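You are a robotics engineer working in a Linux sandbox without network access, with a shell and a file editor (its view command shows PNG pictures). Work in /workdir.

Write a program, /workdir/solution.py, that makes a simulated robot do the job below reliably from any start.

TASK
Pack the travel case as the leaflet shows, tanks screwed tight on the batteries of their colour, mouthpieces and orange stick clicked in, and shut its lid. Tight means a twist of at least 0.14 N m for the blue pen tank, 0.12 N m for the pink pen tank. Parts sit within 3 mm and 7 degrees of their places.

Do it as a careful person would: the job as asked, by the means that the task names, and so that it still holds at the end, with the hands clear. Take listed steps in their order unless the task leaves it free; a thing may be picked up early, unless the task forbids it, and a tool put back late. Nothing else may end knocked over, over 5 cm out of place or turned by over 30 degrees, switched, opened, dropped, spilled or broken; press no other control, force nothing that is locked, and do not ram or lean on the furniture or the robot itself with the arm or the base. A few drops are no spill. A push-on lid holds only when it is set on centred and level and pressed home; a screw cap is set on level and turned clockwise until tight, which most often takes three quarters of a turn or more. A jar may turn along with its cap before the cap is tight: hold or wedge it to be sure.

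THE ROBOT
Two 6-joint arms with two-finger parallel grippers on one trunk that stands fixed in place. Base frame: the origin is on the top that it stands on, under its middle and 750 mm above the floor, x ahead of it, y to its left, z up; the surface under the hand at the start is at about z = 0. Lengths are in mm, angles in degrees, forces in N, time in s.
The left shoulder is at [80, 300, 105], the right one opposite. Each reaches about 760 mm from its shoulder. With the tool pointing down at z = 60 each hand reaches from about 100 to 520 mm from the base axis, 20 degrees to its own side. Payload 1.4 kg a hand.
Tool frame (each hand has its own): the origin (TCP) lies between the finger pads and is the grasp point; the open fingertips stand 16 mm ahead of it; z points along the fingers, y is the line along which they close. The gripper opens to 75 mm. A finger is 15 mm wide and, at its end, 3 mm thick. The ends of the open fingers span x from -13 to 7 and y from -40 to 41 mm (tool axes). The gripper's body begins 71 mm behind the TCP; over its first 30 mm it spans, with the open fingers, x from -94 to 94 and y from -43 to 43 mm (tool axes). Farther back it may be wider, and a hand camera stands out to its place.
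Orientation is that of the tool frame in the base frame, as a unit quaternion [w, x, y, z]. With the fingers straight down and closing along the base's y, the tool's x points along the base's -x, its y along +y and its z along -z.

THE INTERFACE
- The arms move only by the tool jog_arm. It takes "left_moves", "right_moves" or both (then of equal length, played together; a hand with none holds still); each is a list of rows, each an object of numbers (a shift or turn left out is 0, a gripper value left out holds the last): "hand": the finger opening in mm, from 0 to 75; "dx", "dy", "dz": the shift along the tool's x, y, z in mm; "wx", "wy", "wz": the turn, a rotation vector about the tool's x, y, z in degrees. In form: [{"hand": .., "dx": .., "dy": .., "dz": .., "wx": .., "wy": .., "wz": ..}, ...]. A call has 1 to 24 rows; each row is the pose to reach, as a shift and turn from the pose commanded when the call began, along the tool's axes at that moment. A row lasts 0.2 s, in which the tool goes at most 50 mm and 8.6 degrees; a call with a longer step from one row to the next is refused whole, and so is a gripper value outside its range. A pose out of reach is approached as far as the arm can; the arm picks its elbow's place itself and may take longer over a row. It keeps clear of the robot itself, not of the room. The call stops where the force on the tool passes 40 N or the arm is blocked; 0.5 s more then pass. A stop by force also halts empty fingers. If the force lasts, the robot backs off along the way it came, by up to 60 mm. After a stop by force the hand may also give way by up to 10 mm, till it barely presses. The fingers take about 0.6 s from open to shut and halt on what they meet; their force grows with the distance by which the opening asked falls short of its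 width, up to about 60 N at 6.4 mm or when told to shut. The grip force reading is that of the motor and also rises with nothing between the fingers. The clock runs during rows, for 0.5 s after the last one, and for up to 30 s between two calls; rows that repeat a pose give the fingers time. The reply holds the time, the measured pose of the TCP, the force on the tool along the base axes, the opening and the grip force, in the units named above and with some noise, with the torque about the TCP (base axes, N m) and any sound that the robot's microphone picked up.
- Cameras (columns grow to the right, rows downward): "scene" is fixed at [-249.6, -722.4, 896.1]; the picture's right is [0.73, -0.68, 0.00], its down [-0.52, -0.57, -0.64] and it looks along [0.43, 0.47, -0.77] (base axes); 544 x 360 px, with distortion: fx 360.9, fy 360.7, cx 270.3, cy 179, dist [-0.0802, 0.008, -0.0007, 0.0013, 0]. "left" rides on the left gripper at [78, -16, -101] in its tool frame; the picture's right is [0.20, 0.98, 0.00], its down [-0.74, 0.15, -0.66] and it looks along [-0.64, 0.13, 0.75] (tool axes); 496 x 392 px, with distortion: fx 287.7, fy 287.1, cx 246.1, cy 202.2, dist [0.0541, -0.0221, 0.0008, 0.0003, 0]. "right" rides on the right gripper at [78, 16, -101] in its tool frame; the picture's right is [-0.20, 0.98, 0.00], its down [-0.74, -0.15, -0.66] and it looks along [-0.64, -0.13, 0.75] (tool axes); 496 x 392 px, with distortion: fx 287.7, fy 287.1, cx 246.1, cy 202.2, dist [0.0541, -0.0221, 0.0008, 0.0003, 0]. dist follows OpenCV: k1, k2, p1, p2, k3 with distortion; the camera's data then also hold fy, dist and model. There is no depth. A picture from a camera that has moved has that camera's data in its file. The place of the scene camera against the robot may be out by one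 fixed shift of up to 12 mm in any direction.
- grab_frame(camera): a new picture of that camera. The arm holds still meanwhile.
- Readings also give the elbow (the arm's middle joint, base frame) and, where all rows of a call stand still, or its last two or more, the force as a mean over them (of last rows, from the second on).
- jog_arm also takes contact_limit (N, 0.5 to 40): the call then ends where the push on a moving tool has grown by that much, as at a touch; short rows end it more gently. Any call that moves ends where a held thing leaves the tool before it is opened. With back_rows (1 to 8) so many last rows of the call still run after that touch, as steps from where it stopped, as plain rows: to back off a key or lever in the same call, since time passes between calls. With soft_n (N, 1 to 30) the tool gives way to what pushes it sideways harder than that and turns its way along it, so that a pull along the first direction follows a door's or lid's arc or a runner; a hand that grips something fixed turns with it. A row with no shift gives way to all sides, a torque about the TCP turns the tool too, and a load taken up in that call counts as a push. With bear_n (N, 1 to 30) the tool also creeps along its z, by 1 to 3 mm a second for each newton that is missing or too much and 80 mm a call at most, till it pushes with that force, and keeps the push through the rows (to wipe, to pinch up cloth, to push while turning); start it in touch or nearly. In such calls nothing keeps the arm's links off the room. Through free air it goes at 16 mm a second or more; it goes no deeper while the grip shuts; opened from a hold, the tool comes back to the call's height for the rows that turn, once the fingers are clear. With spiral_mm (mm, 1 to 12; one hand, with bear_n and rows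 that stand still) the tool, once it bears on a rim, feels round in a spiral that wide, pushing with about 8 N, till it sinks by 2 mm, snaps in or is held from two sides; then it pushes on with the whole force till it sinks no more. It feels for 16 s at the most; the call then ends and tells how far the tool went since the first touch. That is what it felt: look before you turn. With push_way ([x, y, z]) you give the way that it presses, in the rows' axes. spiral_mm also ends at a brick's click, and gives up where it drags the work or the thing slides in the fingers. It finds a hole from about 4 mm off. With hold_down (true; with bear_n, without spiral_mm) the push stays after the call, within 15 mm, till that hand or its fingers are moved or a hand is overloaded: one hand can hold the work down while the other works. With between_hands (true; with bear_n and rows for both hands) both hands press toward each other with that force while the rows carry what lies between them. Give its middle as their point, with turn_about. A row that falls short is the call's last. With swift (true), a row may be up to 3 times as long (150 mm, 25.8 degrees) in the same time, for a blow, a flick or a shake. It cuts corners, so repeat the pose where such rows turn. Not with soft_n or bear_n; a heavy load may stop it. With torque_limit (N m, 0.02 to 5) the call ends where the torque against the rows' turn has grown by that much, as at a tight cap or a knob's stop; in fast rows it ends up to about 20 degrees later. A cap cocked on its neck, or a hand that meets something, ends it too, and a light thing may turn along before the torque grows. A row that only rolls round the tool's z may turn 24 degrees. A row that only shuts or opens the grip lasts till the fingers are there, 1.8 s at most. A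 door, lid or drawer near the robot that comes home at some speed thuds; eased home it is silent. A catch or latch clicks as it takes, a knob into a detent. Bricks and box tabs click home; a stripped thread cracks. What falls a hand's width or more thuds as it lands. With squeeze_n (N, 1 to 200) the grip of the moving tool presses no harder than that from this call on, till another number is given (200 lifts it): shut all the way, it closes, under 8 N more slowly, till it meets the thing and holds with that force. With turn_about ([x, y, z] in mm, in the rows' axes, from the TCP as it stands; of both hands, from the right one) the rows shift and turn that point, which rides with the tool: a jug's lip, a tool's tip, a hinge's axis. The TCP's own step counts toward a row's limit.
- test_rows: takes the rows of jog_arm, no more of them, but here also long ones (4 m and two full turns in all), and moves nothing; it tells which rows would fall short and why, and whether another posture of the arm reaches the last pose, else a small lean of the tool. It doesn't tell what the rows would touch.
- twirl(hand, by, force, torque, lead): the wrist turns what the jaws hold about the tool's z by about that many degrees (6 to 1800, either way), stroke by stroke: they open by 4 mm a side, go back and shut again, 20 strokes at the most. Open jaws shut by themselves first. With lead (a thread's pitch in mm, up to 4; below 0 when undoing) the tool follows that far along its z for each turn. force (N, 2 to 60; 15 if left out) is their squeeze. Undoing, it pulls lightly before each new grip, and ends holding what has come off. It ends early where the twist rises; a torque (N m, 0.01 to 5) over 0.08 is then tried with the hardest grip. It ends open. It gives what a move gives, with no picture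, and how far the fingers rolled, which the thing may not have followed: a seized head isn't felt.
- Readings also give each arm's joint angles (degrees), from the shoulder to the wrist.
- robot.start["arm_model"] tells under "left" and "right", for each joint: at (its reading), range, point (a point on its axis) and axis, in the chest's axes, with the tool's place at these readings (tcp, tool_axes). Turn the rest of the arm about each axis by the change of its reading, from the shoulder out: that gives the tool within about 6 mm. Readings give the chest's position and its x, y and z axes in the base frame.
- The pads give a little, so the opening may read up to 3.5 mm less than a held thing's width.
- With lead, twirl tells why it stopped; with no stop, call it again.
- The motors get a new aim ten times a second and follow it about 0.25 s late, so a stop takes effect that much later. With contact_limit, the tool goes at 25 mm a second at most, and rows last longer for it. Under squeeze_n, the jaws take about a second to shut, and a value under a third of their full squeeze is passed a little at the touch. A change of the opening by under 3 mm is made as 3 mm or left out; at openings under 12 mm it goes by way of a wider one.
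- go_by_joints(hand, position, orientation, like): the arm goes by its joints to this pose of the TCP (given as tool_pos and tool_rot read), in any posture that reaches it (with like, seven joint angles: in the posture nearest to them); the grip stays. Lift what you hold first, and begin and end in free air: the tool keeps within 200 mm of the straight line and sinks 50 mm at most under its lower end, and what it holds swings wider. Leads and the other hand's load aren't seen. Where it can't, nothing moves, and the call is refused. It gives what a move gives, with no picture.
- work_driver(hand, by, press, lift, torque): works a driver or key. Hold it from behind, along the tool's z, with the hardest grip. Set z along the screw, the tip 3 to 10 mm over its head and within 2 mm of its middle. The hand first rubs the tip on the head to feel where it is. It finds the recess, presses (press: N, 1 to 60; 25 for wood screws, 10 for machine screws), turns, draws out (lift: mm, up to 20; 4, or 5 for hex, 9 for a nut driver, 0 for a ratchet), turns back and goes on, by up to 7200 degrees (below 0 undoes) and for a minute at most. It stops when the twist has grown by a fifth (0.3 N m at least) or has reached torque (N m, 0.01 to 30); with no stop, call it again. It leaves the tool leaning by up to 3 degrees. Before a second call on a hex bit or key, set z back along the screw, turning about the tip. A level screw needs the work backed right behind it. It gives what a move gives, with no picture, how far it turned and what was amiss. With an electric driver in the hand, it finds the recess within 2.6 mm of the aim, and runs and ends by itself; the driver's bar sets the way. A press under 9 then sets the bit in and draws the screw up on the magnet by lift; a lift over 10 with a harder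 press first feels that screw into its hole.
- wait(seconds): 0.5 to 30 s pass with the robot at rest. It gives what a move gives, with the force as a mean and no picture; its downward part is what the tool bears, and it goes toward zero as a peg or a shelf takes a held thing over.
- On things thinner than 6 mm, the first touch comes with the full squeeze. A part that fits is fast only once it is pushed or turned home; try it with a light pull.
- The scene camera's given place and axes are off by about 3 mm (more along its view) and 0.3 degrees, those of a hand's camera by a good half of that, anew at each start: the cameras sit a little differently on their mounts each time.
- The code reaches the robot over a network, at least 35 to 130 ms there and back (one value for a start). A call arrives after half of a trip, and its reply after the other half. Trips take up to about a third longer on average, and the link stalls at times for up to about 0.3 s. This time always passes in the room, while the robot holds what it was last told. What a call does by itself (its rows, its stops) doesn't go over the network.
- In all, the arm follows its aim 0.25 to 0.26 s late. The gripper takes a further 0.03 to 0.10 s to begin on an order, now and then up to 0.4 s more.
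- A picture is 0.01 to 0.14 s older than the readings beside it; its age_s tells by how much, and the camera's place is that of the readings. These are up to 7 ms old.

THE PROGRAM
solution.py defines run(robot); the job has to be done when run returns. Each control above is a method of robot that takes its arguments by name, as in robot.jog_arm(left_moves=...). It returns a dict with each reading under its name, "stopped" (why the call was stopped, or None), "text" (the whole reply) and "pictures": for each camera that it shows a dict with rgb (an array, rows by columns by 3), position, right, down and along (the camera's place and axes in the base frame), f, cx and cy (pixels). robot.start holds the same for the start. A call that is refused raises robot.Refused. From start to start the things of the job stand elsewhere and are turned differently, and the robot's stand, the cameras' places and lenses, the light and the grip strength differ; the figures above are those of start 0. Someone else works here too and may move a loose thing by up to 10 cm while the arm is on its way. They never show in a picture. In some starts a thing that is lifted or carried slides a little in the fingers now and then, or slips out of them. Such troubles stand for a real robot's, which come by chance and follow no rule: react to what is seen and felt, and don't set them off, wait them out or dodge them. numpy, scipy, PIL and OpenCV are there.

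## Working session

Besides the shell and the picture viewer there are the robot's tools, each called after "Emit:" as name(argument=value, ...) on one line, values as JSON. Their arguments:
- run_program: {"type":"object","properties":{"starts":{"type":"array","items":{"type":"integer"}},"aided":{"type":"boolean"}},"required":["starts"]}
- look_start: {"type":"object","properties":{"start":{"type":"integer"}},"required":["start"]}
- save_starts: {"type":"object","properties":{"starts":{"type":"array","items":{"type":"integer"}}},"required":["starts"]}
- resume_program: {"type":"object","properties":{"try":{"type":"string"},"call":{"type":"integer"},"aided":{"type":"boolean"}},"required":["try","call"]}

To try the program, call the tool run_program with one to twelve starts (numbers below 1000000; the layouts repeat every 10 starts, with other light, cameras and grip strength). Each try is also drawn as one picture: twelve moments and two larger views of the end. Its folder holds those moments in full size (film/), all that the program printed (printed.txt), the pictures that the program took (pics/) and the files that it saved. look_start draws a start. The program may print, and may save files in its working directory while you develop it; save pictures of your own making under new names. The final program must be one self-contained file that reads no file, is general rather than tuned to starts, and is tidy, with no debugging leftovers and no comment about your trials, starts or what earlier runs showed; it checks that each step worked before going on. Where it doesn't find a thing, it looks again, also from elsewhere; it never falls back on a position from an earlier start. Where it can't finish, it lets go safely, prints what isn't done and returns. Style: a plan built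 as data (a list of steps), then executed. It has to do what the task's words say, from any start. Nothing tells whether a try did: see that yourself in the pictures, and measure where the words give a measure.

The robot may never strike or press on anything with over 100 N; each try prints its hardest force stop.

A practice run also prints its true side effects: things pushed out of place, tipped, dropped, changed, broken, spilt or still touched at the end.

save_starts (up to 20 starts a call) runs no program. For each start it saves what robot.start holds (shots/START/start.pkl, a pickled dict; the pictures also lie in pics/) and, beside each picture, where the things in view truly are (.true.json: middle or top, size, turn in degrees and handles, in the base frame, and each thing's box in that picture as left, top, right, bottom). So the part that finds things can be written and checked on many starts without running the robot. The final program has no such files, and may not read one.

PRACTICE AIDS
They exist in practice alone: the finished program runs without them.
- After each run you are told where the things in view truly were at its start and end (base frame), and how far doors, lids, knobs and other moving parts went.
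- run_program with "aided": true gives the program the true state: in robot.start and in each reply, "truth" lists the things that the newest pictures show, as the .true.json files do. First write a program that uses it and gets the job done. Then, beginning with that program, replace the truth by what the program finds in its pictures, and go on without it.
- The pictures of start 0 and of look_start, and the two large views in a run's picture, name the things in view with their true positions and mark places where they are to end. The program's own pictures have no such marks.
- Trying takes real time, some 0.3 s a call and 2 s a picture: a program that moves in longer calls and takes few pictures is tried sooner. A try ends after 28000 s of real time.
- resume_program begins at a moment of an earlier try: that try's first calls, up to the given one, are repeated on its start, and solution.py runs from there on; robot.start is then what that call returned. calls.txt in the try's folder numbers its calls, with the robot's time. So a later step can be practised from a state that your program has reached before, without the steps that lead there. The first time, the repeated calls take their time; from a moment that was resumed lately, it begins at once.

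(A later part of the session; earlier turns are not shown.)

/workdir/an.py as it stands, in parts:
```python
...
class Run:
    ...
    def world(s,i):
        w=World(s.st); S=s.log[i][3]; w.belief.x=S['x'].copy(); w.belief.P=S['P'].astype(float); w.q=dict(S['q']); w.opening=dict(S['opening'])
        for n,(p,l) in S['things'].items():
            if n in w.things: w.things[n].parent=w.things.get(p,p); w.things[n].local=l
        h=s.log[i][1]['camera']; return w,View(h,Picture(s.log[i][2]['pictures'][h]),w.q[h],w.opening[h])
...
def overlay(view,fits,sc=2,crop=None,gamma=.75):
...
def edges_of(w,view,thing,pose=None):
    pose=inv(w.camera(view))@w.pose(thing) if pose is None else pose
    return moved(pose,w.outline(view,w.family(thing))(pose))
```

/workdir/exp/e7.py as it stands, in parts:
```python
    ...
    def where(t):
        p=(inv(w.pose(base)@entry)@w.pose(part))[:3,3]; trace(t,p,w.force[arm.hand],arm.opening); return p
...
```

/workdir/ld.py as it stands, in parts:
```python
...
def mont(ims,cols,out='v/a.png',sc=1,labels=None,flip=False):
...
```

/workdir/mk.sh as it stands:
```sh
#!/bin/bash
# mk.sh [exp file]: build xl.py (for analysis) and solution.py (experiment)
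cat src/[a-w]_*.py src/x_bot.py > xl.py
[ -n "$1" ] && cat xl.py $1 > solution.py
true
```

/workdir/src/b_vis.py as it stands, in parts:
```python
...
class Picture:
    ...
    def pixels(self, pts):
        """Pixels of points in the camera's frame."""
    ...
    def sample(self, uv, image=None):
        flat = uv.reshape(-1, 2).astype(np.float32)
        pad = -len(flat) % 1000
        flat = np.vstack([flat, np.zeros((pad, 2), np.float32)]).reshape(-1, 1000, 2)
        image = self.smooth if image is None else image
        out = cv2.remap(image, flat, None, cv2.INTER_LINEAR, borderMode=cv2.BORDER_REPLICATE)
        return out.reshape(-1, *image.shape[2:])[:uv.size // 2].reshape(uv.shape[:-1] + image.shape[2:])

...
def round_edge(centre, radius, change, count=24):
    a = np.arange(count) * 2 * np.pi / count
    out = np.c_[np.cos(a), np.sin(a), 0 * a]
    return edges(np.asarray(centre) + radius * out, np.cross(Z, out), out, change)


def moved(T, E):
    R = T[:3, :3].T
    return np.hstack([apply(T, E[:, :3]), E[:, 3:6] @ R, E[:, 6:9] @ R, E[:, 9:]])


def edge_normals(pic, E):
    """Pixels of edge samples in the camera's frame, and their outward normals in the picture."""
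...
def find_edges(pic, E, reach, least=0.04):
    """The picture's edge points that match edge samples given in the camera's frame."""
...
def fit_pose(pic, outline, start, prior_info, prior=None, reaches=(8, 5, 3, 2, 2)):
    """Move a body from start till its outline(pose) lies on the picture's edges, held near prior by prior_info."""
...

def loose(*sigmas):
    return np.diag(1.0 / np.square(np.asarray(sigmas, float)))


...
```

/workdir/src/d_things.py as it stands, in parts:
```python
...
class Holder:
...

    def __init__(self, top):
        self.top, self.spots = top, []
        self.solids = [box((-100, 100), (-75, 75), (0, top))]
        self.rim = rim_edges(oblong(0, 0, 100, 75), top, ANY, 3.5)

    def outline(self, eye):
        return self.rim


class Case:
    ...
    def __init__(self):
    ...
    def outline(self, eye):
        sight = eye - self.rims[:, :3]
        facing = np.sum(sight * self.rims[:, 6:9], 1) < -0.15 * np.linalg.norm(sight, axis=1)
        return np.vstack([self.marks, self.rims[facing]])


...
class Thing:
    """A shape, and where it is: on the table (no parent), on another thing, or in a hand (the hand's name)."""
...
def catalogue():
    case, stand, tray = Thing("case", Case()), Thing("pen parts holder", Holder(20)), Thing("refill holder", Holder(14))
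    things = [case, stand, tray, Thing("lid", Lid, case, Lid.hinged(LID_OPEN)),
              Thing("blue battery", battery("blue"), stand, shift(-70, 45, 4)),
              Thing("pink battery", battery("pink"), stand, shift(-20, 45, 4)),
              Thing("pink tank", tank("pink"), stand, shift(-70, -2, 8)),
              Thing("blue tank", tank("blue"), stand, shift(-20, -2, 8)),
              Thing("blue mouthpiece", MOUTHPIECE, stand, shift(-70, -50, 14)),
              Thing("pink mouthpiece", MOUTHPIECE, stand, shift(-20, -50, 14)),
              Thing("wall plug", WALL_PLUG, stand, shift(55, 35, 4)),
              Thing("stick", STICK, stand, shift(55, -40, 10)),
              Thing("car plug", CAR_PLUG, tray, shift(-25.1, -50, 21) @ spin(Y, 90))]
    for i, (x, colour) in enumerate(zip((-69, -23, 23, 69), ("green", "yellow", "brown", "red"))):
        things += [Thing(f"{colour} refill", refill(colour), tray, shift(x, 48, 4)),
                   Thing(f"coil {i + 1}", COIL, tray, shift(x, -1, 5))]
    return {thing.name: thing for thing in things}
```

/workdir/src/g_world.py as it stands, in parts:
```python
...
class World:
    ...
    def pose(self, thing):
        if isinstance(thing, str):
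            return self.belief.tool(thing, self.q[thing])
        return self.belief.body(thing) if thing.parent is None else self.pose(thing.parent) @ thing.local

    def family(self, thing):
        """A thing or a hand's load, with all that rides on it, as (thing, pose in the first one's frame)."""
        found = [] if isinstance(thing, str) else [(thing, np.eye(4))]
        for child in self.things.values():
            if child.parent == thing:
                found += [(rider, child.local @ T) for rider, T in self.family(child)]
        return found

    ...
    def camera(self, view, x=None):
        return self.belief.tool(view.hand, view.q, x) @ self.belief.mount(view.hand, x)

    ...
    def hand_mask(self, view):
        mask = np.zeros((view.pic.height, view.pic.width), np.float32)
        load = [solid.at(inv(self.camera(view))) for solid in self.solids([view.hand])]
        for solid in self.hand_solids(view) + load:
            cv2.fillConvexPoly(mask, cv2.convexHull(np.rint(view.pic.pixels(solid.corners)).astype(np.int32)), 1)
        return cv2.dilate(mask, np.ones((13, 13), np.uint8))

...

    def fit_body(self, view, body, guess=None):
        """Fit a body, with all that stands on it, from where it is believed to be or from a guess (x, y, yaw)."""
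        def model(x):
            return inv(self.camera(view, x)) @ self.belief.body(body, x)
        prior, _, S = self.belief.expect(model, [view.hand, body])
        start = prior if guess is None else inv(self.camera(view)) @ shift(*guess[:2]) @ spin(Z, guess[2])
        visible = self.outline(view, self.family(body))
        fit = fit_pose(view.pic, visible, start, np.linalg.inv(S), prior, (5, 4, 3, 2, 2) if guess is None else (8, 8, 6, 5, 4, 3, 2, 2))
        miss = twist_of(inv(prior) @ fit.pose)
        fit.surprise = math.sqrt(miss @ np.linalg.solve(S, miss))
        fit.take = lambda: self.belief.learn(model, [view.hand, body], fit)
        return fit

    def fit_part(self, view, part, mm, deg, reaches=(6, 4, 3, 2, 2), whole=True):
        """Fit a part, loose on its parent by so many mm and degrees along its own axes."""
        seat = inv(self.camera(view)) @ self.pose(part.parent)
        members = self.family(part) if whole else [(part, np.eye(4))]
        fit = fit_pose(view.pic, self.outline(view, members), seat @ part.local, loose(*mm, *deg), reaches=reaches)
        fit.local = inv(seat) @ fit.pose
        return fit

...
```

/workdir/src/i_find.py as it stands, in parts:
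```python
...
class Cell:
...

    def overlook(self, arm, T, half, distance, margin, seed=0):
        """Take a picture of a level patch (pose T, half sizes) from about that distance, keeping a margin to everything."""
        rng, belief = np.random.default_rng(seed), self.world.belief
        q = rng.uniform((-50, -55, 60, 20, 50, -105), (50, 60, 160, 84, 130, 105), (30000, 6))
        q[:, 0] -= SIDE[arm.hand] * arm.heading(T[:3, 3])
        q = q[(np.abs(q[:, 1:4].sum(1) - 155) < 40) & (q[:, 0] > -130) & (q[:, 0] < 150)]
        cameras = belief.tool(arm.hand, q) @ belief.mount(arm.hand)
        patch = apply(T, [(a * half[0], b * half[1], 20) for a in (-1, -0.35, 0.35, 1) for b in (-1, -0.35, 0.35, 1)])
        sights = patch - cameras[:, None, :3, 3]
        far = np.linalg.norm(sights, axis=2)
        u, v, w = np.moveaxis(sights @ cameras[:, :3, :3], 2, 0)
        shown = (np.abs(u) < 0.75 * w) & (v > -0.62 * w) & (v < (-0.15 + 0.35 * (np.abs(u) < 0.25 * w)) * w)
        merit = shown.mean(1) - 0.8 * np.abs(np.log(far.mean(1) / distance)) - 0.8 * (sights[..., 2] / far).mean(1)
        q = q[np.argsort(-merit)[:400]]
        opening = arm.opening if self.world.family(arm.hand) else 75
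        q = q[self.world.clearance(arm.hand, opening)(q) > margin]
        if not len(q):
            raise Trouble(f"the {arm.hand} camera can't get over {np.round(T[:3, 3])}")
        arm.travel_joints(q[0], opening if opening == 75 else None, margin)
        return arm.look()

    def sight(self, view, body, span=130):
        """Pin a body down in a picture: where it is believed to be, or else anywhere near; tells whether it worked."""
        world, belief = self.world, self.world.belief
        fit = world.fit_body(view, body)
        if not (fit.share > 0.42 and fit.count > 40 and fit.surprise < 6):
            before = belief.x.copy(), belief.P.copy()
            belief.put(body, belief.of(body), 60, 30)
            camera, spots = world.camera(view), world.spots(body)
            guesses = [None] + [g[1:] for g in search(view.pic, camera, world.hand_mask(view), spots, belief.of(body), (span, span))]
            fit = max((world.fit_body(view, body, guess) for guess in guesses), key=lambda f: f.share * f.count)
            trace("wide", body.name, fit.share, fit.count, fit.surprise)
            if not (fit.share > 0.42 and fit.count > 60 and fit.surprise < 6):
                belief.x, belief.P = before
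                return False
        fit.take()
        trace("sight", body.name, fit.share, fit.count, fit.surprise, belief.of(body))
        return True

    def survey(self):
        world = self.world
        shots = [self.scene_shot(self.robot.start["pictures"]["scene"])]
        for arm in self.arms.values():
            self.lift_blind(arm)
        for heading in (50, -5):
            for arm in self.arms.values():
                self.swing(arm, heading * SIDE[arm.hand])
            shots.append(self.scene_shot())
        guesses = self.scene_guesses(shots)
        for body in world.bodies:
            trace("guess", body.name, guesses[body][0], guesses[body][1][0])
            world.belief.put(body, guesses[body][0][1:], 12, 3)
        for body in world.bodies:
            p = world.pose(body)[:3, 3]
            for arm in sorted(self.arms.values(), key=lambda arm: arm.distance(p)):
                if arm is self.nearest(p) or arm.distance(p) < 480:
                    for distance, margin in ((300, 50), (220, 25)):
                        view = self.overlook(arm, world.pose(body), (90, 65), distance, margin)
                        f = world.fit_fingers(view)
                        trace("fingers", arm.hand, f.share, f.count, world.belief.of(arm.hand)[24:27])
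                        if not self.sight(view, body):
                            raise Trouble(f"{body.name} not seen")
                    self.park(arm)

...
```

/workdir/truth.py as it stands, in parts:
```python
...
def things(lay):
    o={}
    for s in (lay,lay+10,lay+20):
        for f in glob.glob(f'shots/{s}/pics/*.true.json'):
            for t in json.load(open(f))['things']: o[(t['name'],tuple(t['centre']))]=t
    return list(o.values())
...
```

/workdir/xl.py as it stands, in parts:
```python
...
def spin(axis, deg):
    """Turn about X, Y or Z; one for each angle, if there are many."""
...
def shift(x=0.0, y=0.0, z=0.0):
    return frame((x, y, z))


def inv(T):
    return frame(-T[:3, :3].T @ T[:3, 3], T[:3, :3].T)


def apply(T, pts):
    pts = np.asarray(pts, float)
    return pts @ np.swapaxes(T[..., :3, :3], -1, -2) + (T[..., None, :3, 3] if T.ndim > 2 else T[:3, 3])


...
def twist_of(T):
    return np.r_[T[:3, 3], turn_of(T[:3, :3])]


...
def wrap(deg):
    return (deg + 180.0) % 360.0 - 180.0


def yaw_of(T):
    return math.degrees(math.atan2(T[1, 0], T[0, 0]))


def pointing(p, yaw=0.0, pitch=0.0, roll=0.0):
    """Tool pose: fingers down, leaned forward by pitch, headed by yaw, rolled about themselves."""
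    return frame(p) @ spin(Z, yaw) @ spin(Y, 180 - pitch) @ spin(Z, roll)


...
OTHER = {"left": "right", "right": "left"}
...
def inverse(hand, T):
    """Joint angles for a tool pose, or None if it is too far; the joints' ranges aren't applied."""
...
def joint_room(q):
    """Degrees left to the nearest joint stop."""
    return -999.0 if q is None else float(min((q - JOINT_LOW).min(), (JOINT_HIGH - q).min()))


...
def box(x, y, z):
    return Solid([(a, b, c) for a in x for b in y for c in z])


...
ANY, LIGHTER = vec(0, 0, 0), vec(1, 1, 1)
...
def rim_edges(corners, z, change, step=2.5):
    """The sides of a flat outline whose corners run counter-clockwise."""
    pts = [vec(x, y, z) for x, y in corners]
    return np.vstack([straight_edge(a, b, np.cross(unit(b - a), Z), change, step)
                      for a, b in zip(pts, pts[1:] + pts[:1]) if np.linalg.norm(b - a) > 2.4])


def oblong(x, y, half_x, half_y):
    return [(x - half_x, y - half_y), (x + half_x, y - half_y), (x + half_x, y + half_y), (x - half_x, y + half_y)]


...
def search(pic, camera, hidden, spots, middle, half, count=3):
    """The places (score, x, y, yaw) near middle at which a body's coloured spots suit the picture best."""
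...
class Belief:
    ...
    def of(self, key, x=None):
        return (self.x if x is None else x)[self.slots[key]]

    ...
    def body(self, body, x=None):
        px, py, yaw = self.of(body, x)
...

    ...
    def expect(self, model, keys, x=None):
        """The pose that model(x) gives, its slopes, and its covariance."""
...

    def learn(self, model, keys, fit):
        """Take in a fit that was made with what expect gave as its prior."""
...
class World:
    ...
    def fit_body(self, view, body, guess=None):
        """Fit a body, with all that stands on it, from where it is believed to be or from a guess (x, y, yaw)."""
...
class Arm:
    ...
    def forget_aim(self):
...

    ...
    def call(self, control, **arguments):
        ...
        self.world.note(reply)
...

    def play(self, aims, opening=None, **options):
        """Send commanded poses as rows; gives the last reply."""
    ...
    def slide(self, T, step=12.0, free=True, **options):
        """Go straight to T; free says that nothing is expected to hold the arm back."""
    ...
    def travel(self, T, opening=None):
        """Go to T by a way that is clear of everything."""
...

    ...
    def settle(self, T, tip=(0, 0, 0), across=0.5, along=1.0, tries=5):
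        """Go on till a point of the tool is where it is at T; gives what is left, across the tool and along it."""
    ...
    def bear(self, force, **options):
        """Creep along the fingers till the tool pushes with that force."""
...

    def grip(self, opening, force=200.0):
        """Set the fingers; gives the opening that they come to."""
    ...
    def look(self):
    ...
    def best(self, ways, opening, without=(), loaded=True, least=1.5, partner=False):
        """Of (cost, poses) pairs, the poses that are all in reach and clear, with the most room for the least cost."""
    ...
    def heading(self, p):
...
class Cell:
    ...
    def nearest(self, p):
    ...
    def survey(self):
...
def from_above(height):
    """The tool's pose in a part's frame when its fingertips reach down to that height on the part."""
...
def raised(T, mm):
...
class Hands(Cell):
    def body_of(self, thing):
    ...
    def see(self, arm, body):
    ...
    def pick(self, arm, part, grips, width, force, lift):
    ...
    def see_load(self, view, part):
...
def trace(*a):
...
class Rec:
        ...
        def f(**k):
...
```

Emit:
run_program(starts=[0], aided=true)

```text
start 0: the program ran to its end; ended at 308 s after 207 calls; force stops 0; side effects: none; picture: runs/015_start0/film.png
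truly, at the start (base frame, mm): travel case middle [213.0, -240.0, 11.0], turned -87.0 degrees; blue pen battery middle [207.0, 108.0, 41.0], turned -92.0 degrees; pink pen battery middle [205.0, 58.0, 41.0], turned -92.0 degrees; white wall plug middle [192.0, -17.0, 27.0], turned 178.0 degrees; short car plug middle [132.0, -492.0, 21.0], turned -178.0 degrees; tobacco refill middle [231.0, -511.0, 27.0], turned -88.0 degrees; brass pen coil middle [179.0, -421.0, 18.0], turned -88.0 degrees; menthol refill middle [227.0, -420.0, 27.0], turned -88.0 degrees; brass pen coil middle [180.0, -467.0, 18.0], turned -88.0 degrees; vanilla refill middle [229.0, -465.0, 27.0], turned -88.0 degrees; brass pen coil middle [182.0, -513.0, 18.0], turned -88.0 degrees; cherry refill middle [233.0, -557.0, 27.0], turned -88.0 degrees; brass pen coil middle [184.0, -559.0, 18.0], turned -88.0 degrees; blue pen tank middle [158.0, 60.0, 31.0], turned -92.0 degrees; pink pen tank middle [160.0, 110.0, 31.0], turned -92.0 degrees; orange charging stick middle [117.0, -14.0, 29.0], turned 178.0 degrees
truly, at the end (base frame, mm): travel case middle [213.0, -240.0, 11.0], turned -87.0 degrees; pink pen battery middle [205.0, 58.0, 41.0], turned -92.0 degrees; white wall plug middle [192.0, -17.0, 27.0], turned 178.0 degrees; short car plug middle [132.0, -492.0, 21.0], turned -178.0 degrees; tobacco refill middle [272.0, -325.0, 29.0], turned -87.0 degrees; menthol refill middle [235.0, -326.0, 29.0], turned -136.0 degrees; vanilla refill middle [199.0, -329.0, 29.0], turned -127.0 degrees; cherry refill middle [233.0, -557.0, 27.0], turned -88.0 degrees; brass pen coil middle [184.0, -559.0, 18.0], turned -88.0 degrees; blue pen tank middle [158.0, 60.0, 31.0], turned -92.0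 degrees; orange charging stick middle [117.0, -14.0, 29.0], turned 178.0 degrees; pen parts holder middle [159.0, 39.0, 10.0], turned -92.0 degrees; travel case lid middle [349.0, -233.0, 88.0], turned to 112.0 degrees (shut 0.0, open 112.0); refill holder middle [182.0, -490.0, 7.0], turned -88.0 degrees; blue staff t-shirt middle [234.0, 350.0, 41.0], its own corners (two of the hem, then the upper outer ends) [[232.0, 481.0, 4.0], [257.0, 331.0, 2.0], [127.0, 446.0, 1.0], [298.0, 434.0, 1.0]], the middle of its top edge [208.0, 220.0, 7.0], 13% lying open; travel case leaflet middle [514.0, 103.0, 133.0], turned -94.0 degrees
truly, parts that move: travel case lid turns from 0 (shut) to 112 (open) degrees: 112 at the start, 112 to 112 on the way, 112 at the end
line 1343, in run | line 1378, in experiment | line 1294, in pick | line 1279, in see <run_path>.Trouble: the pen parts holder isn't where it was
```

```bash
cd /workdir && grep -v "sight\|guess\|fingers" runs/015*/trace.txt | cut -c1-170; grep sight runs/015*/trace.txt | tail -8
```

```text
14 wide case 1.00 432 0.89
21 wide pen parts holder 0.86 464 0.76
28 wide pen parts holder 0.91 548 2.82
33 wide refill holder 0.94 487 1.67
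39 part coil 1 0.58 14 [0.21 -0.04 0.01 0.03 0.08 -0.00] tool miss [-0.80 0.42 1.17 0.17 0.13 0.65]
44 part coil 1 0.69 18 [0.46 -0.16 0.01 0.04 0.17 -0.00] tool miss [-0.42 0.09 -0.22 0.02 -0.23 -0.00]
44 settled [0.43 -0.21]
47 grip 9.90 [-0.27 -0.26 0.01 -0.07 0.07 -0.10] [-0.21 0.52 31.07] [0.30 0.09 -57.30]
49 load coil 1 0.62 8 [0.28 0.08 0.06 0.03 -0.04 -0.00] [-0.51 0.03 31.01] [0.35 0.08 -57.30]
52 load coil 1 0.33 5 [0.15 -0.27 0.04 0.09 0.02 0.00] [-0.31 -0.29 31.03] [0.30 0.01 -57.30]
52 hover [0.61 -0.06 19.38] [-1.30 -1.30 -1.70] 9.90
53 low [-1.18 0.05 3.02] [1.50 0.40 1.50] 9.90
54 seen [-0.18 0.75 3.10] [1.50 0.40 1.50] 9.90
55 [0.30 0.14]
55 ready [0.27 0.13 2.14] [1.20 1.50 -0.20] 9.90
56 down [0.57 0.08 -3.42] [-0.70 -0.50 0.60] 9.90
57 seen [0.72 0.01 -3.42] [-0.70 -0.50 0.60] 9.90
58 bear [1.18 0.44 -11.12] [0.60 0.10 3.10] 9.90
59 load coil 1 0.00 0 [-0.00 0.00 -0.00 0.00 -0.00 0.00] [-0.21 0.00 31.07] [0.30 0.09 -57.30]
59 in [0.85 0.15 -11.21] [0.60 0.10 3.10] 9.90
63 set 0.83 [-55.18 58.13 12.24]
66 part coil 2 0.58 14 [-0.03 0.01 -0.00 -0.01 -0.01 -0.00] tool miss [-0.66 -1.67 -0.13 0.16 -0.36 0.45]
69 part coil 2 0.65 17 [0.16 -0.04 0.00 -0.01 0.06 0.00] tool miss [-0.30 0.55 0.54 0.19 -0.41 0.30]
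74 settled [0.55 0.45]
77 grip 9.60 [-0.19 0.12 0.51 0.07 -0.05 0.10] [-0.39 -0.16 31.23] [0.36 0.12 -57.30]
79 load coil 2 0.64 9 [-0.16 0.01 -0.05 0.02 -0.07 -0.00] [-0.23 0.04 31.29] [0.43 0.12 -57.30]
82 load coil 2 0.29 4 [-0.07 -0.16 -0.04 0.03 -0.34 0.00] [-0.30 -0.14 31.28] [0.70 0.16 -57.30]
82 hover [0.34 -1.33 19.04] [-1.10 -0.10 0.00] 9.60
83 low [-0.68 1.32 2.46] [-1.00 -0.20 0.50] 9.60
84 seen [-0.67 1.05 2.69] [-1.00 -0.20 0.50] 9.60
89 [0.79 -0.69]
89 ready [0.50 -0.62 1.32] [1.10 0.80 -0.10] 9.60
90 down [-0.35 0.83 -3.47] [0.70 0.70 0.70] 9.60
91 seen [0.01 0.39 -3.80] [0.70 0.70 0.70] 9.60
92 bear [-0.25 0.51 -11.14] [1.60 0.70 3.60] 9.60
93 load coil 2 0.00 0 [-0.00 0.00 -0.00 0.00 0.00 0.00] [-0.39 0.00 31.23] [0.36 0.12 -57.30]
93 in [-0.11 0.55 -11.07] [1.60 0.70 3.60] 9.60
97 set 0.75 [-24.09 58.64 10.89]
100 part coil 3 0.62 15 [-0.02 0.11 -0.00 -0.04 -0.01 -0.00] tool miss [0.44 0.32 0.94 -0.20 0.20 0.02]
105 part coil 3 0.65 17 [0.23 0.12 0.01 -0.05 0.08 0.00] tool miss [1.03 0.58 -0.47 -0.31 0.35 -0.03]
110 settled [0.55 -0.25]
113 grip 9.60 [-0.32 -0.45 0.02 -0.06 0.05 0.07] [0.87 0.39 31.03] [-0.29 -0.25 -57.30]
115 load coil 3 0.57 8 [0.31 -0.11 0.08 0.02 0.04 0.00] [0.58 -0.16 30.95] [-0.33 -0.27 -57.30]
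118 load coil 3 0.33 5 [0.02 0.27 -0.01 -0.05 -0.06 -0.00] [0.80 0.26 31.04] [-0.24 -0.19 -57.30]
118 hover [-0.29 0.56 21.56] [0.10 0.40 1.80] 9.60
119 low [0.44 0.16 2.17] [0.50 -0.40 1.10] 9.60
120 seen [-0.22 0.11 2.11] [0.50 -0.40 1.10] 9.60
120 [0.24 0.11]
120 ready [-0.22 0.11 2.11] [0.50 -0.40 1.10] 9.60
121 down [0.22 0.27 -3.93] [0.40 -0.50 1.00] 9.60
122 seen [0.40 -0.00 -3.88] [0.40 -0.50 1.00] 9.60
123 bear [1.01 0.26 -11.35] [0.10 -0.10 4.30] 9.60
124 load coil 3 0.00 0 [-0.00 0.00 0.00 0.00 -0.00 0.00] [0.87 0.00 31.03] [-0.29 -0.25 -57.30]
124 in [0.71 -0.05 -11.33] [0.10 -0.10 4.30] 9.60
128 set 0.54 [8.70 57.97 11.18]
131 part brown refill 0.88 29 [0.08 -0.06 0.01 0.01 0.07 -0.00] tool miss [-1.72 -0.46 -0.63 -0.10 -0.06 0.37]
134 part brown refill 0.93 27 [0.04 0.01 0.01 -0.02 0.05 -0.00] tool miss [-0.15 -0.04 0.36 -0.11 -0.03 0.39]
134 settled [0.15 0.36]
137 grip 13.30 [-0.05 -0.05 0.05 0.01 -0.01 0.02] [-0.09 0.15 47.61] [0.02 -0.12 -57.30]
139 load brown refill 1.00 37 [1.40 -0.14 0.22 0.71 -1.86 0.00] [-1.48 -0.15 47.40] [1.88 -0.82 -57.26]
141 load brown refill 1.00 36 [1.53 -0.16 0.23 0.88 -1.87 -0.00] [-1.61 -0.17 47.38] [1.89 -0.99 -57.26]
141 hover [1.48 -0.47 19.99] [1.70 -1.20 -0.20] 13.30
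142 low [1.10 -0.32 1.34] [-0.80 0.20 0.30] 13.30
143 seen [0.45 -1.00 1.52] [-0.80 0.20 0.30] 13.30
148 [0.87 -0.82]
148 ready [0.08 -0.87 1.19] [-0.90 0.50 -0.10] 13.30
149 down [0.46 0.73 -2.15] [1.40 -0.50 1.30] 13.30
150 seen [0.41 0.57 -2.11] [1.40 -0.50 1.30] 13.30
151 bear [0.67 0.66 -10.28] [-0.90 -0.50 0.50] 13.30
152 load brown refill 0.00 0 [-0.00 0.00 -0.00 0.00 -0.00 -0.00] [-0.09 0.00 47.61] [0.02 -0.12 -57.30]
152 in [0.18 0.04 -10.32] [-0.90 -0.50 0.50] 13.30
156 set 0.48 [88.16 54.14 9.47]
160 part green refill 0.82 27 [-0.21 0.19 0.01 -0.12 -0.14 0.00] tool miss [0.51 0.01 -0.68 0.29 0.33 0.11]
162 part green refill 0.76 22 [-0.38 0.24 0.01 -0.13 -0.25 -0.00] tool miss [-0.05 0.41 0.21 0.07 0.33 -0.08]
162 settled [0.41 0.21]
165 grip 13.30 [0.05 -0.07 0.01 -0.18 -0.11 -0.05] [0.27 0.55 47.50] [-0.44 0.26 -57.30]
167 load green refill 0.73 27 [-1.47 1.11 0.40 -0.52 -0.11 -0.00] [-1.57 0.09 47.12] [-0.86 -0.07 -57.29]
169 load green refill 0.65 24 [-1.40 1.22 0.41 -0.39 -0.25 -0.00] [-1.58 -0.03 47.11] [-0.88 0.12 -57.29]
169 hover [0.84 -0.51 20.61] [-1.20 -0.60 -2.10] 13.30
170 low [0.39 0.33 3.61] [1.20 -0.20 1.90] 13.30
171 seen [-0.07 0.11 3.71] [1.20 -0.20 1.90] 13.30
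172 [0.03 0.81]
172 ready [0.03 0.01 2.81] [0.70 0.10 0.80] 13.30
173 down [0.44 -0.29 -4.21] [-0.50 0.10 0.00] 13.30
174 seen [-0.05 -0.51 -4.34] [-0.50 0.10 0.00] 13.30
175 bear [-0.33 -0.42 -13.39] [0.50 0.30 1.30] 13.30
176 load green refill 0.00 0 [-0.00 0.00 -0.00 -0.00 -0.00 -0.00] [0.27 0.00 47.50] [-0.44 0.26 -57.30]
176 in [-0.02 -0.56 -13.39] [0.50 0.30 1.30] 13.30
180 set 0.86 [87.92 17.41 6.40]
182 part yellow refill 0.45 15 [0.21 0.16 0.01 -0.11 0.13 0.00] tool miss [-0.38 -1.29 -0.95 0.02 -0.21 -0.24]
184 part yellow refill 0.66 19 [0.03 0.09 0.00 -0.08 0.00 0.00] tool miss [0.05 0.10 0.59 0.14 -0.04 -0.27]
184 settled [0.11 0.59]
187 grip 13.30 [-0.06 -0.22 1.98 -0.01 0.48 -0.03] [-0.21 -0.02 45.92] [0.52 0.15 -57.30]
189 load yellow refill 0.76 26 [1.29 0.92 0.34 -0.55 0.15 0.00] [-1.78 -0.12 45.57] [0.05 0.48 -57.30]
191 load yellow refill 0.74 25 [1.36 0.87 0.35 -0.57 0.16 0.00] [-1.81 -0.20 45.55] [0.03 0.49 -57.30]
191 hover [0.46 1.29 20.67] [1.90 -2.20 1.40] 13.30
192 low [0.61 -1.19 3.04] [0.10 -0.20 1.00] 13.30
193 seen [-0.29 -1.16 3.10] [0.10 -0.20 1.00] 13.30
195 [0.36 0.17]
195 ready [-0.08 -0.35 2.17] [-1.10 1.70 -0.40] 13.30
196 down [0.71 -0.07 -3.01] [0.30 -0.20 0.10] 13.30
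197 seen [0.36 -0.31 -3.05] [0.30 -0.20 0.10] 13.30
198 bear [0.41 -0.51 -11.44] [0.90 1.50 1.30] 13.30
199 load yellow refill 0.00 0 [-0.00 -0.00 0.00 0.00 -0.00 -0.00] [-0.21 0.00 45.92] [0.52 0.15 -57.30]
199 in [0.08 -0.76 -11.71] [0.90 1.50 1.30] 13.30
203 set 0.58 [88.06 -18.78 9.33]
207 wide pen parts holder 0.30 87 0.84
207 Traceback (most recent call last):
  File "solution.py", line 1343, in run
    try: experiment(rec)
         ~~~~~~~~~~^^^^^
  File "solution.py", line 1378, in experiment
    p=T['stick']; c.pick(B,p,[spin(Z,a)@from_above(22) for a in (0,180)],10,40,55)
                  ~~~~~~^^^^^^^^^^^^^^^^^^^^^^^^^^^^^^^^^^^^^^^^^^^^^^^^^^^^^^^^^^
  File "solution.py", line 1294, in pick
    view = self.see(arm, body)
  File "solution.py", line 1279, in see
    raise Trouble(f"the {body.name} isn't where it was")
<run_path>.Trouble: the pen parts holder isn't where it was

182 sight refill holder 0.85 263 1.34 [190.27 -491.52 271.91]
184 sight refill holder 0.80 169 1.49 [190.22 -491.66 271.88]
187 sight refill holder 0.76 134 1.43 [190.00 -491.76 271.91]
191 sight case 0.83 218 1.56 [222.16 -240.35 272.71]
193 sight case 0.84 219 2.66 [222.21 -240.84 272.56]
197 sight case 0.82 212 1.17 [222.02 -240.39 272.73]
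199 sight case 0.83 209 1.40 [221.95 -240.42 272.73]
203 sight case 0.79 225 1.48 [221.93 -240.38 272.73]
```

```bash
cd /workdir
cat > t.py <<'EOF'
from an import *
R=Run(15); o=[]
for i in (R.pics[-1],27):
    i=max(k for k in R.pics if k<=i); w,v=R.world(i); b=w.things['pen parts holder']; f=w.fit_body(v,b); print(i,f.share,f.count,f.surprise)
    o.append(overlay(v,[edges_of(w,v,b,f.pose)],2))
mont(o,2,'v/b.png')
EOF
python3 t.py; grep sight runs/015*/trace.txt | head -12
```

```text
206 0.16433566433566432 47 0.8879162976388528
27 0.12780656303972365 74 1.7358665848224508
14 sight case 1.00 432 0.89 [222.80 -240.77 271.39]
17 sight case 1.00 432 1.34 [224.65 -238.42 272.75]
21 sight pen parts holder 0.86 464 0.76 [151.95 40.93 269.74]
24 sight pen parts holder 0.85 448 1.86 [150.93 40.03 268.55]
28 sight pen parts holder 0.91 548 2.82 [163.67 41.15 268.25]
30 sight pen parts holder 0.84 487 2.98 [161.42 40.92 268.18]
33 sight refill holder 0.94 487 1.67 [193.46 -488.37 272.72]
35 sight refill holder 0.84 403 0.82 [193.62 -488.22 272.80]
39 sight refill holder 0.78 189 1.74 [193.20 -488.63 272.63]
44 sight refill holder 0.75 139 0.60 [193.19 -488.63 272.62]
47 sight refill holder 0.82 143 0.84 [193.43 -488.48 272.66]
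52 sight case 1.00 207 0.55 [220.41 -237.59 273.33]
```

View /workdir/v/b.png

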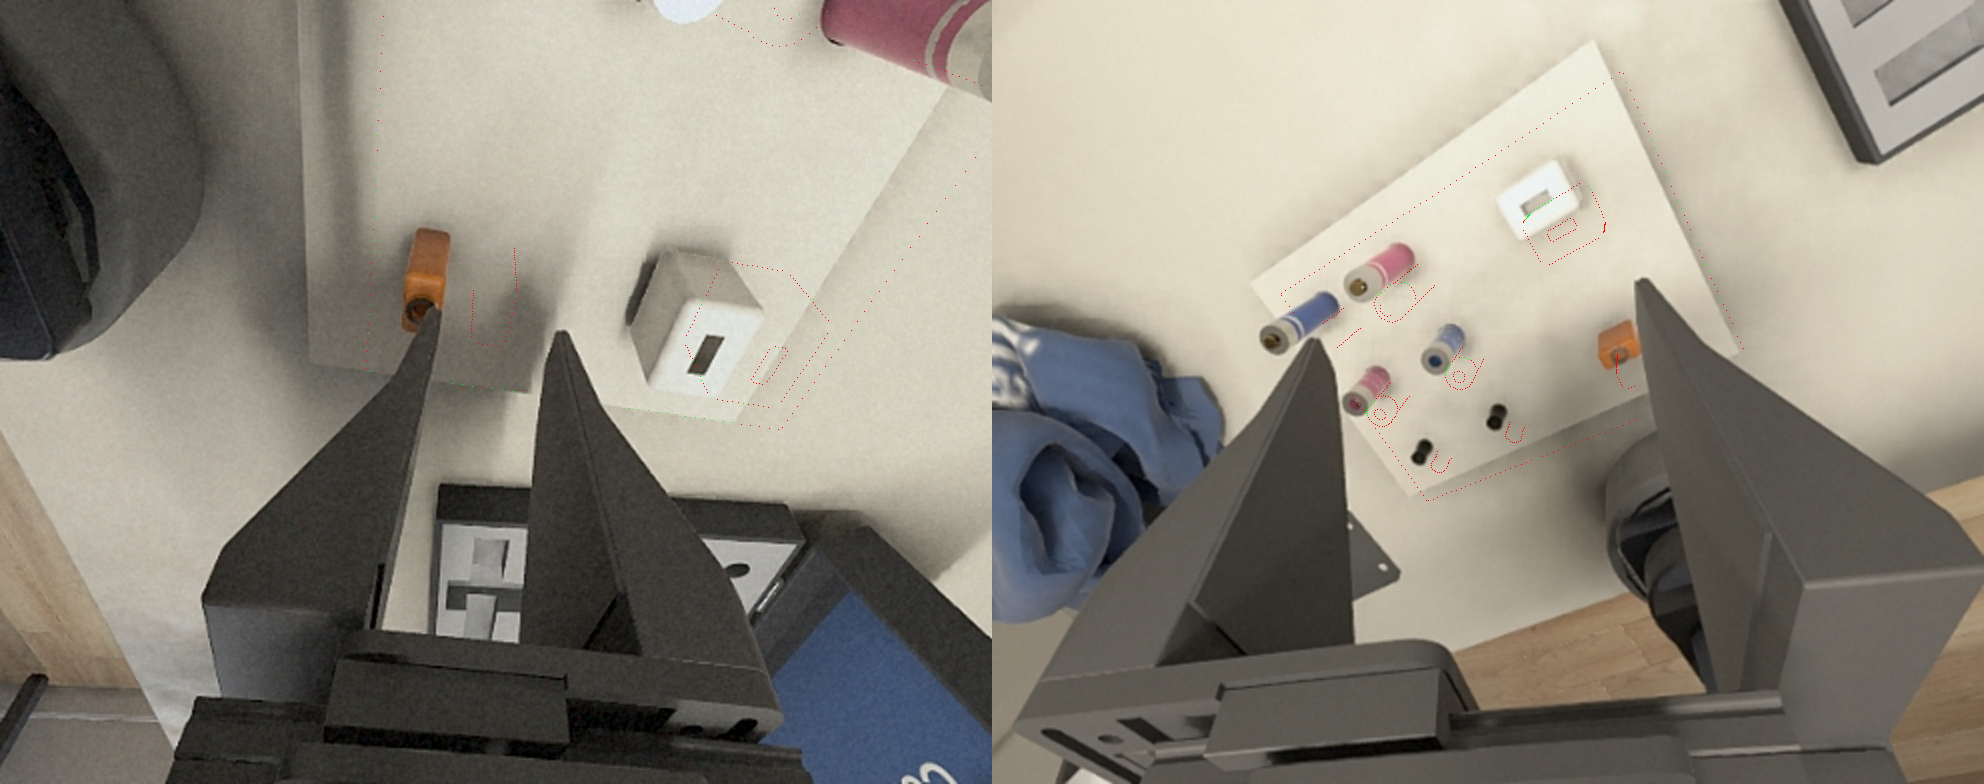

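```bash
cd /workdir && python3 - <<'EOF'
s=open('src/b_vis.py').read()
s=s.replace('''def loose(*sigmas):''','''def sweep(pic, hidden, E, pose, mm, deg, count=3):
    """Poses, up to so far from pose in its own plane, at which the picture best bears the edges out."""
    E = E[::1 + len(E) // 250]
    _, n = edge_normals(pic, moved(pose, E))
    step = max(2.5 * np.median(apply(pose, E[:, :3])[:, 2]) / pic.f[0], mm / 14)
    grid = np.arange(-mm, mm + step / 2, step)
    moves = np.array([(x, y, yaw) for yaw in np.linspace(-deg, deg, 1 + 2 * round(deg / 2.5)) for x in grid for y in grid])
    poses = spin(Z, moves[:, 2])
    poses[:, :2, 3] = moves[:, :2]
    uv = pic.pixels(apply(pose @ poses, E[:, :3]))
    soft = cv2.GaussianBlur(pic.rgb, (0, 0), 1.2)
    inner, outer = pic.sample(uv - 2 * n, soft), pic.sample(uv + 2 * n, soft)
    size = np.linalg.norm(E[:, 9:], axis=1)
    slope = np.where(size > 0, np.sum((outer - inner) * E[:, 9:], 2) / np.maximum(size, 1e-9), np.linalg.norm(outer - inner, axis=2))
    support = np.clip(slope / (np.maximum(inner, outer).max(2) + 15) / 0.15, 0, 1) * (pic.sample(uv, hidden) < 0.5)
    score, found = support.mean(1), []
    for _ in range(count):
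        found.append(pose @ poses[score.argmax()])
        score[np.abs(moves[:, :2] - moves[score.argmax(), :2]).max(1) < 2.5 * step] = 0
    return found


def loose(*sigmas):''')
open('src/b_vis.py','w').write(s)

s=open('src/g_world.py').read()
a=s.index('    def fit_body('); b=s.index('    def fit_part(')
s=s[:a]+'''    def fit_body(self, view, body, guesses=(), around=0.0):
        """Fit a body, with all that stands on it: from where it is believed to be, around there, and from guesses (x, y, yaw)."""
        def model(x):
            return inv(self.camera(view, x)) @ self.belief.body(body, x)
        prior, _, S = self.belief.expect(model, [view.hand, body])
        visible = self.outline(view, self.family(body))
        starts = [inv(self.camera(view)) @ shift(x, y) @ spin(Z, yaw) for x, y, yaw in guesses]
        around = min(max(around, 3 * math.sqrt(S[0, 0] + S[1, 1])), 35)
        if around > 5 and len(visible(prior)) > 10:
            starts += sweep(view.pic, self.hand_mask(view), visible(prior), prior, around, min(around / 5, 5))
        fits = [fit_pose(view.pic, visible, prior, np.linalg.inv(S), prior, (5, 4, 3, 2, 2))]
        fits += [fit_pose(view.pic, visible, start, np.linalg.inv(S), prior, (8, 8, 6, 5, 4, 3, 2, 2)) for start in starts]
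        fit = max(fits, key=lambda f: f.share * f.count)
        miss = twist_of(inv(prior) @ fit.pose)
        fit.surprise = math.sqrt(miss @ np.linalg.solve(S, miss))
        fit.take = lambda: self.belief.learn(model, [view.hand, body], fit)
        return fit

'''+s[b:]
open('src/g_world.py','w').write(s)

s=open('src/i_find.py').read()
s=s.replace('''            guesses = [None] + [g[1:] for g in search(view.pic, camera, world.hand_mask(view), spots, belief.of(body), (span, span))]
            fit = max((world.fit_body(view, body, guess) for guess in guesses), key=lambda f: f.share * f.count)
''','''            guesses = search(view.pic, camera, world.hand_mask(view), spots, belief.of(body), (span, span))
            fit = world.fit_body(view, body, [guess[1:] for guess in guesses])
''')
s=s.replace("def overlook(self, arm, T, half, distance, margin, seed=0):","def overlook(self, arm, T, half, distance, margin, roll=None, seed=0):")
s=s.replace('''        q = q[np.argsort(-merit)[:400]]''','''        if roll is not None:
            merit -= np.abs(q[:, 5] - roll) / 120 + np.abs(q[:, 1:4].sum(1) - 180) / 80 + np.abs(q[:, 4] - 90) / 150
        q = q[np.argsort(-merit)[:400]]''')
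s=s.replace('''for distance, margin in ((300, 50), (220, 25)):
                        view = self.overlook(arm, world.pose(body), (90, 65), distance, margin)''','''for distance, margin, roll in ((300, 50, None), (220, 35, 60), (220, 25, -60)):
                        view = self.overlook(arm, world.pose(body), (90, 65), distance, margin, roll)''')
open('src/i_find.py','w').write(s)

s=open('src/d_things.py').read()
s=s.replace('''    def __init__(self, top):
        self.top, self.spots = top, []
        self.solids = [box((-100, 100), (-75, 75), (0, top))]
        self.rim = rim_edges(oblong(0, 0, 100, 75), top, ANY, 3.5)
''','''    def __init__(self, top, sockets):
        self.top, self.spots = top, []
        self.solids = [box((-100, 100), (-75, 75), (0, top))]
        self.rim = np.vstack([rim_edges(oblong(0, 0, 100, 75), top, ANY, 3.5)]
                             + [round_edge((x, y, top), r, LIGHTER, round(3 * r)) for x, y, r in sockets])
''')
s=s.replace('''    case, stand, tray = Thing("case", Case()), Thing("pen parts holder", Holder(20)), Thing("refill holder", Holder(14))
''','''    columns, case = (-69, -23, 23, 69), Thing("case", Case())
    stand = Thing("pen parts holder", Holder(20, [(x, y, r) for x in (-70, -20) for y, r in ((45, 7.4), (-2, 7.4), (-50, 3.4))]))
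    tray = Thing("refill holder", Holder(14, [(x, y, r) for x in columns for y, r in ((48, 10), (-1, 6))]))
''').replace("zip((-69, -23, 23, 69), (","zip(columns, (")
open('src/d_things.py','w').write(s)
EOF
./mk.sh; cat > t.py <<'EOF'
from an import *
import time
R=Run(15); o=[]
w,v=R.world(R.pics[-1]); b=w.things['pen parts holder']; t=time.time(); f=w.fit_body(v,b); print(f.share,f.count,f.surprise,time.time()-t)
print(np.sqrt(np.diag(w.belief.expect(lambda x: inv(w.camera(v,x))@w.belief.body(b,x),[v.hand,b])[2])))
# socket radii
from collections import defaultdict
D=defaultdict(list)
for i in R.pics:
    w,v=R.world(i); b=w.things['refill holder']
    if v.hand!='right' or i<60: continue
    f=w.fit_body(v,b)
    if f.share<.6 or f.count<60: continue
    E=w.outline(v,w.family(b))(f.pose); C=moved(f.pose,E); t,n,wt=find_edges(v.pic,C,3); uv=v.pic.pixels(C[:,:3])
    k=np.sum((v.pic.pixels(C[:,:3]+.1*C[:,6:9])-uv)*n,1)/.1; r=np.sum((t-uv)*n,1)/k
    for x in (-69,-23,23,69):
        for y,rr in((48,10),(-1,6)):
            m=(np.abs(np.hypot(E[:,0]-x,E[:,1]-y)-rr)<.01)&(np.abs(E[:,2]-14)<.01)&(wt>0)
            if m.sum()>10: D[x,y].append(np.linalg.lstsq(np.c_[E[m,6:8],np.ones(m.sum())],r[m],rcond=None)[0])
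for k in D: print(k,len(D[k]),np.median(D[k],0))
EOF
python3 t.py
```

```text
0.9518900343642611 277 1.6667950459081637 0.8048958778381348
[ 6.85 17.01  2.59  0.25  0.6   3.29]
(-69, -1) 16 [-0.02 -0.05  0.13]
(-23, -1) 13 [-0.15  0.19  0.1 ]
(23, -1) 9 [-0.22  0.06  0.05]
(23, 48) 7 [ 0.   -0.12  0.15]
(-69, 48) 10 [0.01 0.01 0.07]
(-23, 48) 1 [-0.05  0.04  0.07]
```

```bash
cd /workdir && sed -i 's/((45, 7.4), (-2, 7.4), (-50, 3.4))/((45, 7.6), (-2, 7.6), (-50, 3.6))/; s/((48, 10), (-1, 6))/((48, 10.1), (-1, 6.1))/' src/d_things.py && cat > exp/e8.py <<'EOF'

def peg(c,arm,part,base,entry,deep,yaws=range(0,360,10),hover=15):
    w=c.world; body=c.body_of(base); tip=part.local[:3,3]
    def goal(gap,yaw): return w.pose(base)@shift(z=gap)@entry@spin(Z,yaw)@inv(part.local)
    ways=[(0.02*abs(wrap(yaw_of(goal(0,a))-arm.heading(goal(0,a)[:3,3])-180)),[goal(-deep,a),goal(hover,a)]) for a in yaws]
    poses=arm.best(ways,arm.opening+8,[t for t,_ in w.family(base)],loaded=False); yaw=yaw_of(inv(w.pose(base)@entry)@poses[0]@part.local)
    def where(t):
        p=(inv(w.pose(base)@entry)@w.pose(part))[:3,3]; trace(t,p,w.force[arm.hand],arm.opening); return p
    arm.travel(goal(hover,yaw)); v=c.see(arm,body); c.see_load(v,part); where('hover')
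    f=w.fit_part(v,base,(.3,.3,.1),(1,1,1)); trace('base',f.share,f.count,twist_of(inv(base.local)@f.local))
    arm.slide(goal(3,yaw),6); where('low'); v=c.see(arm,body); where('seen')
    trace(arm.settle(goal(2,yaw),tip,across=.4)); where('ready')
    arm.slide(goal(-deep-2,yaw),2,free=False); p=where('down')
    c.see(arm,body); p=where('seen')
    if p[2]>-1.2:
        r=arm.bear(5,spiral_mm=3); where('spiral'); trace(r['clock']-c.robot.log[-3][2]['clock'],r['text'].split('clock')[0][:200])
    return where
def press(c,arm,where,forces):
    for f in forces:
        r=arm.play([arm.aim]*6,bear_n=f); where('bear %d'%f)
        if 'click' in r['text']: break
    arm.look()
def leave(c,arm,part,base,wide=12):
    w=c.world; part.parent,part.local=base,inv(w.pose(base))@w.pose(part)
    arm.grip(arm.opening+wide); v=c.see(arm,c.body_of(base))
    f=w.fit_part(v,part,(.3,.3,3),(1,1,1)); trace('set',f.share,f.local[:3,3])
def experiment(robot):
    c=Hands(robot); robot.world=w=c.world; T=c.things
    c.survey()
    A=c.nearest(w.pose(T['refill holder'])[:3,3]); B=c.arms[OTHER[A.hand]]; case=T['case']; stand=T['pen parts holder']
    rnd=lambda h,t=0:[spin(Z,a)@from_above(h)@shift(z=16.3)@spin(Y,t)@shift(z=-16.3) for a in range(0,360,10)]
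    p=T['stick']; c.pick(B,p,[spin(Z,a)@from_above(22) for a in (0,180)],10,50,25)
    wh=peg(c,B,p,T['wall plug'],shift(z=46),8,(0,180)); press(c,B,wh,(5,10,15,20,25,30))
    B.slide(raised(B.pose,12),4); B.look(); B.slide(raised(B.pose,-12),4,free=False); leave(c,B,p,T['wall plug']); B.slide(raised(B.pose,25))
    p=T['blue tank']; bat=T['blue battery']; c.pick(B,p,rnd(27),14,40,25); wh=peg(c,B,p,bat,shift(z=74),2); press(c,B,wh,(5,))
    for k in range(2):
        r=B.call('twirl',hand=B.hand,by=200,force=20,lead=1.0); B.forget_aim(); trace('twirl',r['clock'],r['text'].split('clock')[0],B.opening,B.q)
        v=c.see(B,stand); wh('twirled')
    p.parent,p.local=bat,shift(z=70); B.grip(32); v=c.see(B,stand)
    f=w.fit_part(v,bat,(.3,.3,.1),(1.5,1.5,.1)); trace('stack',f.share,f.count,twist_of(inv(bat.local)@f.local)); bat.local=f.local
    f=w.fit_part(v,p,(.1,.1,2),(.1,.1,.1)); trace('tank',f.share,f.count,f.local[:3,3]); p.local=f.local
    B.slide(raised(B.pose,25))
    m=T['blue mouthpiece']; c.pick(B,m,rnd(8,-12),9,50,25); wh=peg(c,B,m,p,shift(z=45),6); press(c,B,wh,(5,10,15,20,25,30)); leave(c,B,m,p)
    B.slide(raised(B.pose,15))
    c.pick(B,p,rnd(27),14,40,12); B.slide(raised(B.pose,-12),4,free=False); B.grip(30); B.slide(raised(B.pose,25),5); B.look()
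EOF
./mk.sh exp/e8.py; python3 fake.py 0 2 7 3; rm -f log.pkl; python3 -c "
from xl import *
print(joint_room(inverse('left',pointing((200,100,160),-50,12))))
T=pointing((200,100,160),-50,12); print((inv(pointing((200,100,160),-50,0))@T).round(2),spin(Y,-12).round(2))"
```

```text
line 1375, in run | line 1421, in experiment | line 1321, in pick sol.Trouble: no room to take the blue mouthpiece
0 calls 93 pics 35 robot s 172 cpu 6.6
line 1375, in run | line 1421, in experiment | line 1321, in pick sol.Trouble: no room to take the blue mouthpiece
2 calls 80 pics 35 robot s 147 cpu 6.0
line 1375, in run | line 1421, in experiment | line 1321, in pick sol.Trouble: no room to take the blue mouthpiece
7 calls 81 pics 35 robot s 156 cpu 6.3
line 1375, in run | line 1421, in experiment | line 1321, in pick sol.Trouble: no room to take the blue mouthpiece
3 calls 98 pics 35 robot s 172 cpu 7.2
15.309556586340747
[[ 0.98 -0.   -0.21  0.  ]
 [ 0.    1.   -0.    0.  ]
 [ 0.21  0.    0.98  0.  ]
 [ 0.    0.    0.    1.  ]] [[ 0.98  0.   -0.21  0.  ]
 [ 0.    1.    0.    0.  ]
 [ 0.21  0.    0.98  0.  ]
 [ 0.    0.    0.    1.  ]]
```

```bash
cd /workdir && sed -i 's/rnd(8,-12)/rnd(10.5,-10)/' exp/e8.py && ./mk.sh exp/e8.py; python3 fake.py 0 2 7 3; rm -f log.pkl
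```

```text
0 calls 131 pics 49 robot s 220 cpu 7.7
2 calls 114 pics 49 robot s 191 cpu 7.4
7 calls 119 pics 49 robot s 202 cpu 7.3
3 calls 137 pics 49 robot s 219 cpu 8.8
```

Emit:
run_program(starts=[0], aided=true)

```text
start 0: the program ran to its end; ended at 400 s after 164 calls; force stops 1, the hardest at 40 N; side effects: none; picture: runs/016_start0/film.png
truly, at the start (base frame, mm): travel case middle [213.0, -240.0, 11.0], turned -87.0 degrees; blue pen battery middle [207.0, 108.0, 41.0], turned -92.0 degrees; pink pen battery middle [205.0, 58.0, 41.0], turned -92.0 degrees; white wall plug middle [192.0, -17.0, 27.0], turned 178.0 degrees; short car plug middle [132.0, -492.0, 21.0], turned -178.0 degrees; tobacco refill middle [231.0, -511.0, 27.0], turned -88.0 degrees; brass pen coil middle [179.0, -421.0, 18.0], turned -88.0 degrees; menthol refill middle [227.0, -420.0, 27.0], turned -88.0 degrees; brass pen coil middle [180.0, -467.0, 18.0], turned -88.0 degrees; vanilla refill middle [229.0, -465.0, 27.0], turned -88.0 degrees; brass pen coil middle [182.0, -513.0, 18.0], turned -88.0 degrees; cherry refill middle [233.0, -557.0, 27.0], turned -88.0 degrees; brass pen coil middle [184.0, -559.0, 18.0], turned -88.0 degrees; blue pen tank middle [158.0, 60.0, 31.0], turned -92.0 degrees; pink pen tank middle [160.0, 110.0, 31.0], turned -92.0 degrees; orange charging stick middle [117.0, -14.0, 29.0], turned 178.0 degrees
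truly, at the end (base frame, mm): travel case middle [213.0, -240.0, 11.0], turned -87.0 degrees; blue pen battery middle [206.0, 108.0, 41.0], turned -104.0 degrees; pink pen battery middle [205.0, 58.0, 41.0], turned -92.0 degrees; white wall plug middle [192.0, -17.0, 27.0], turned 178.0 degrees; short car plug middle [132.0, -492.0, 21.0], turned -178.0 degrees; tobacco refill middle [231.0, -511.0, 27.0], turned -88.0 degrees; brass pen coil middle [179.0, -421.0, 18.0], turned -88.0 degrees; menthol refill middle [227.0, -420.0, 27.0], turned -88.0 degrees; brass pen coil middle [180.0, -467.0, 18.0], turned -88.0 degrees; vanilla refill middle [229.0, -465.0, 27.0], turned -88.0 degrees; brass pen coil middle [182.0, -513.0, 18.0], turned -88.0 degrees; cherry refill middle [233.0, -557.0, 27.0], turned -88.0 degrees; brass pen coil middle [184.0, -559.0, 18.0], turned -88.0 degrees; blue pen tank middle [206.0, 108.0, 98.0], turned -152.0 degrees; black mouthpiece middle [206.0, 108.0, 125.0], turned -110.0 degrees; pink pen tank middle [160.0, 109.0, 31.0], turned -92.0 degrees
truly, parts that move: travel case lid turns from 0 (shut) to 112 (open) degrees: 112 at the start, 112 to 112 on the way, 112 at the end
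```

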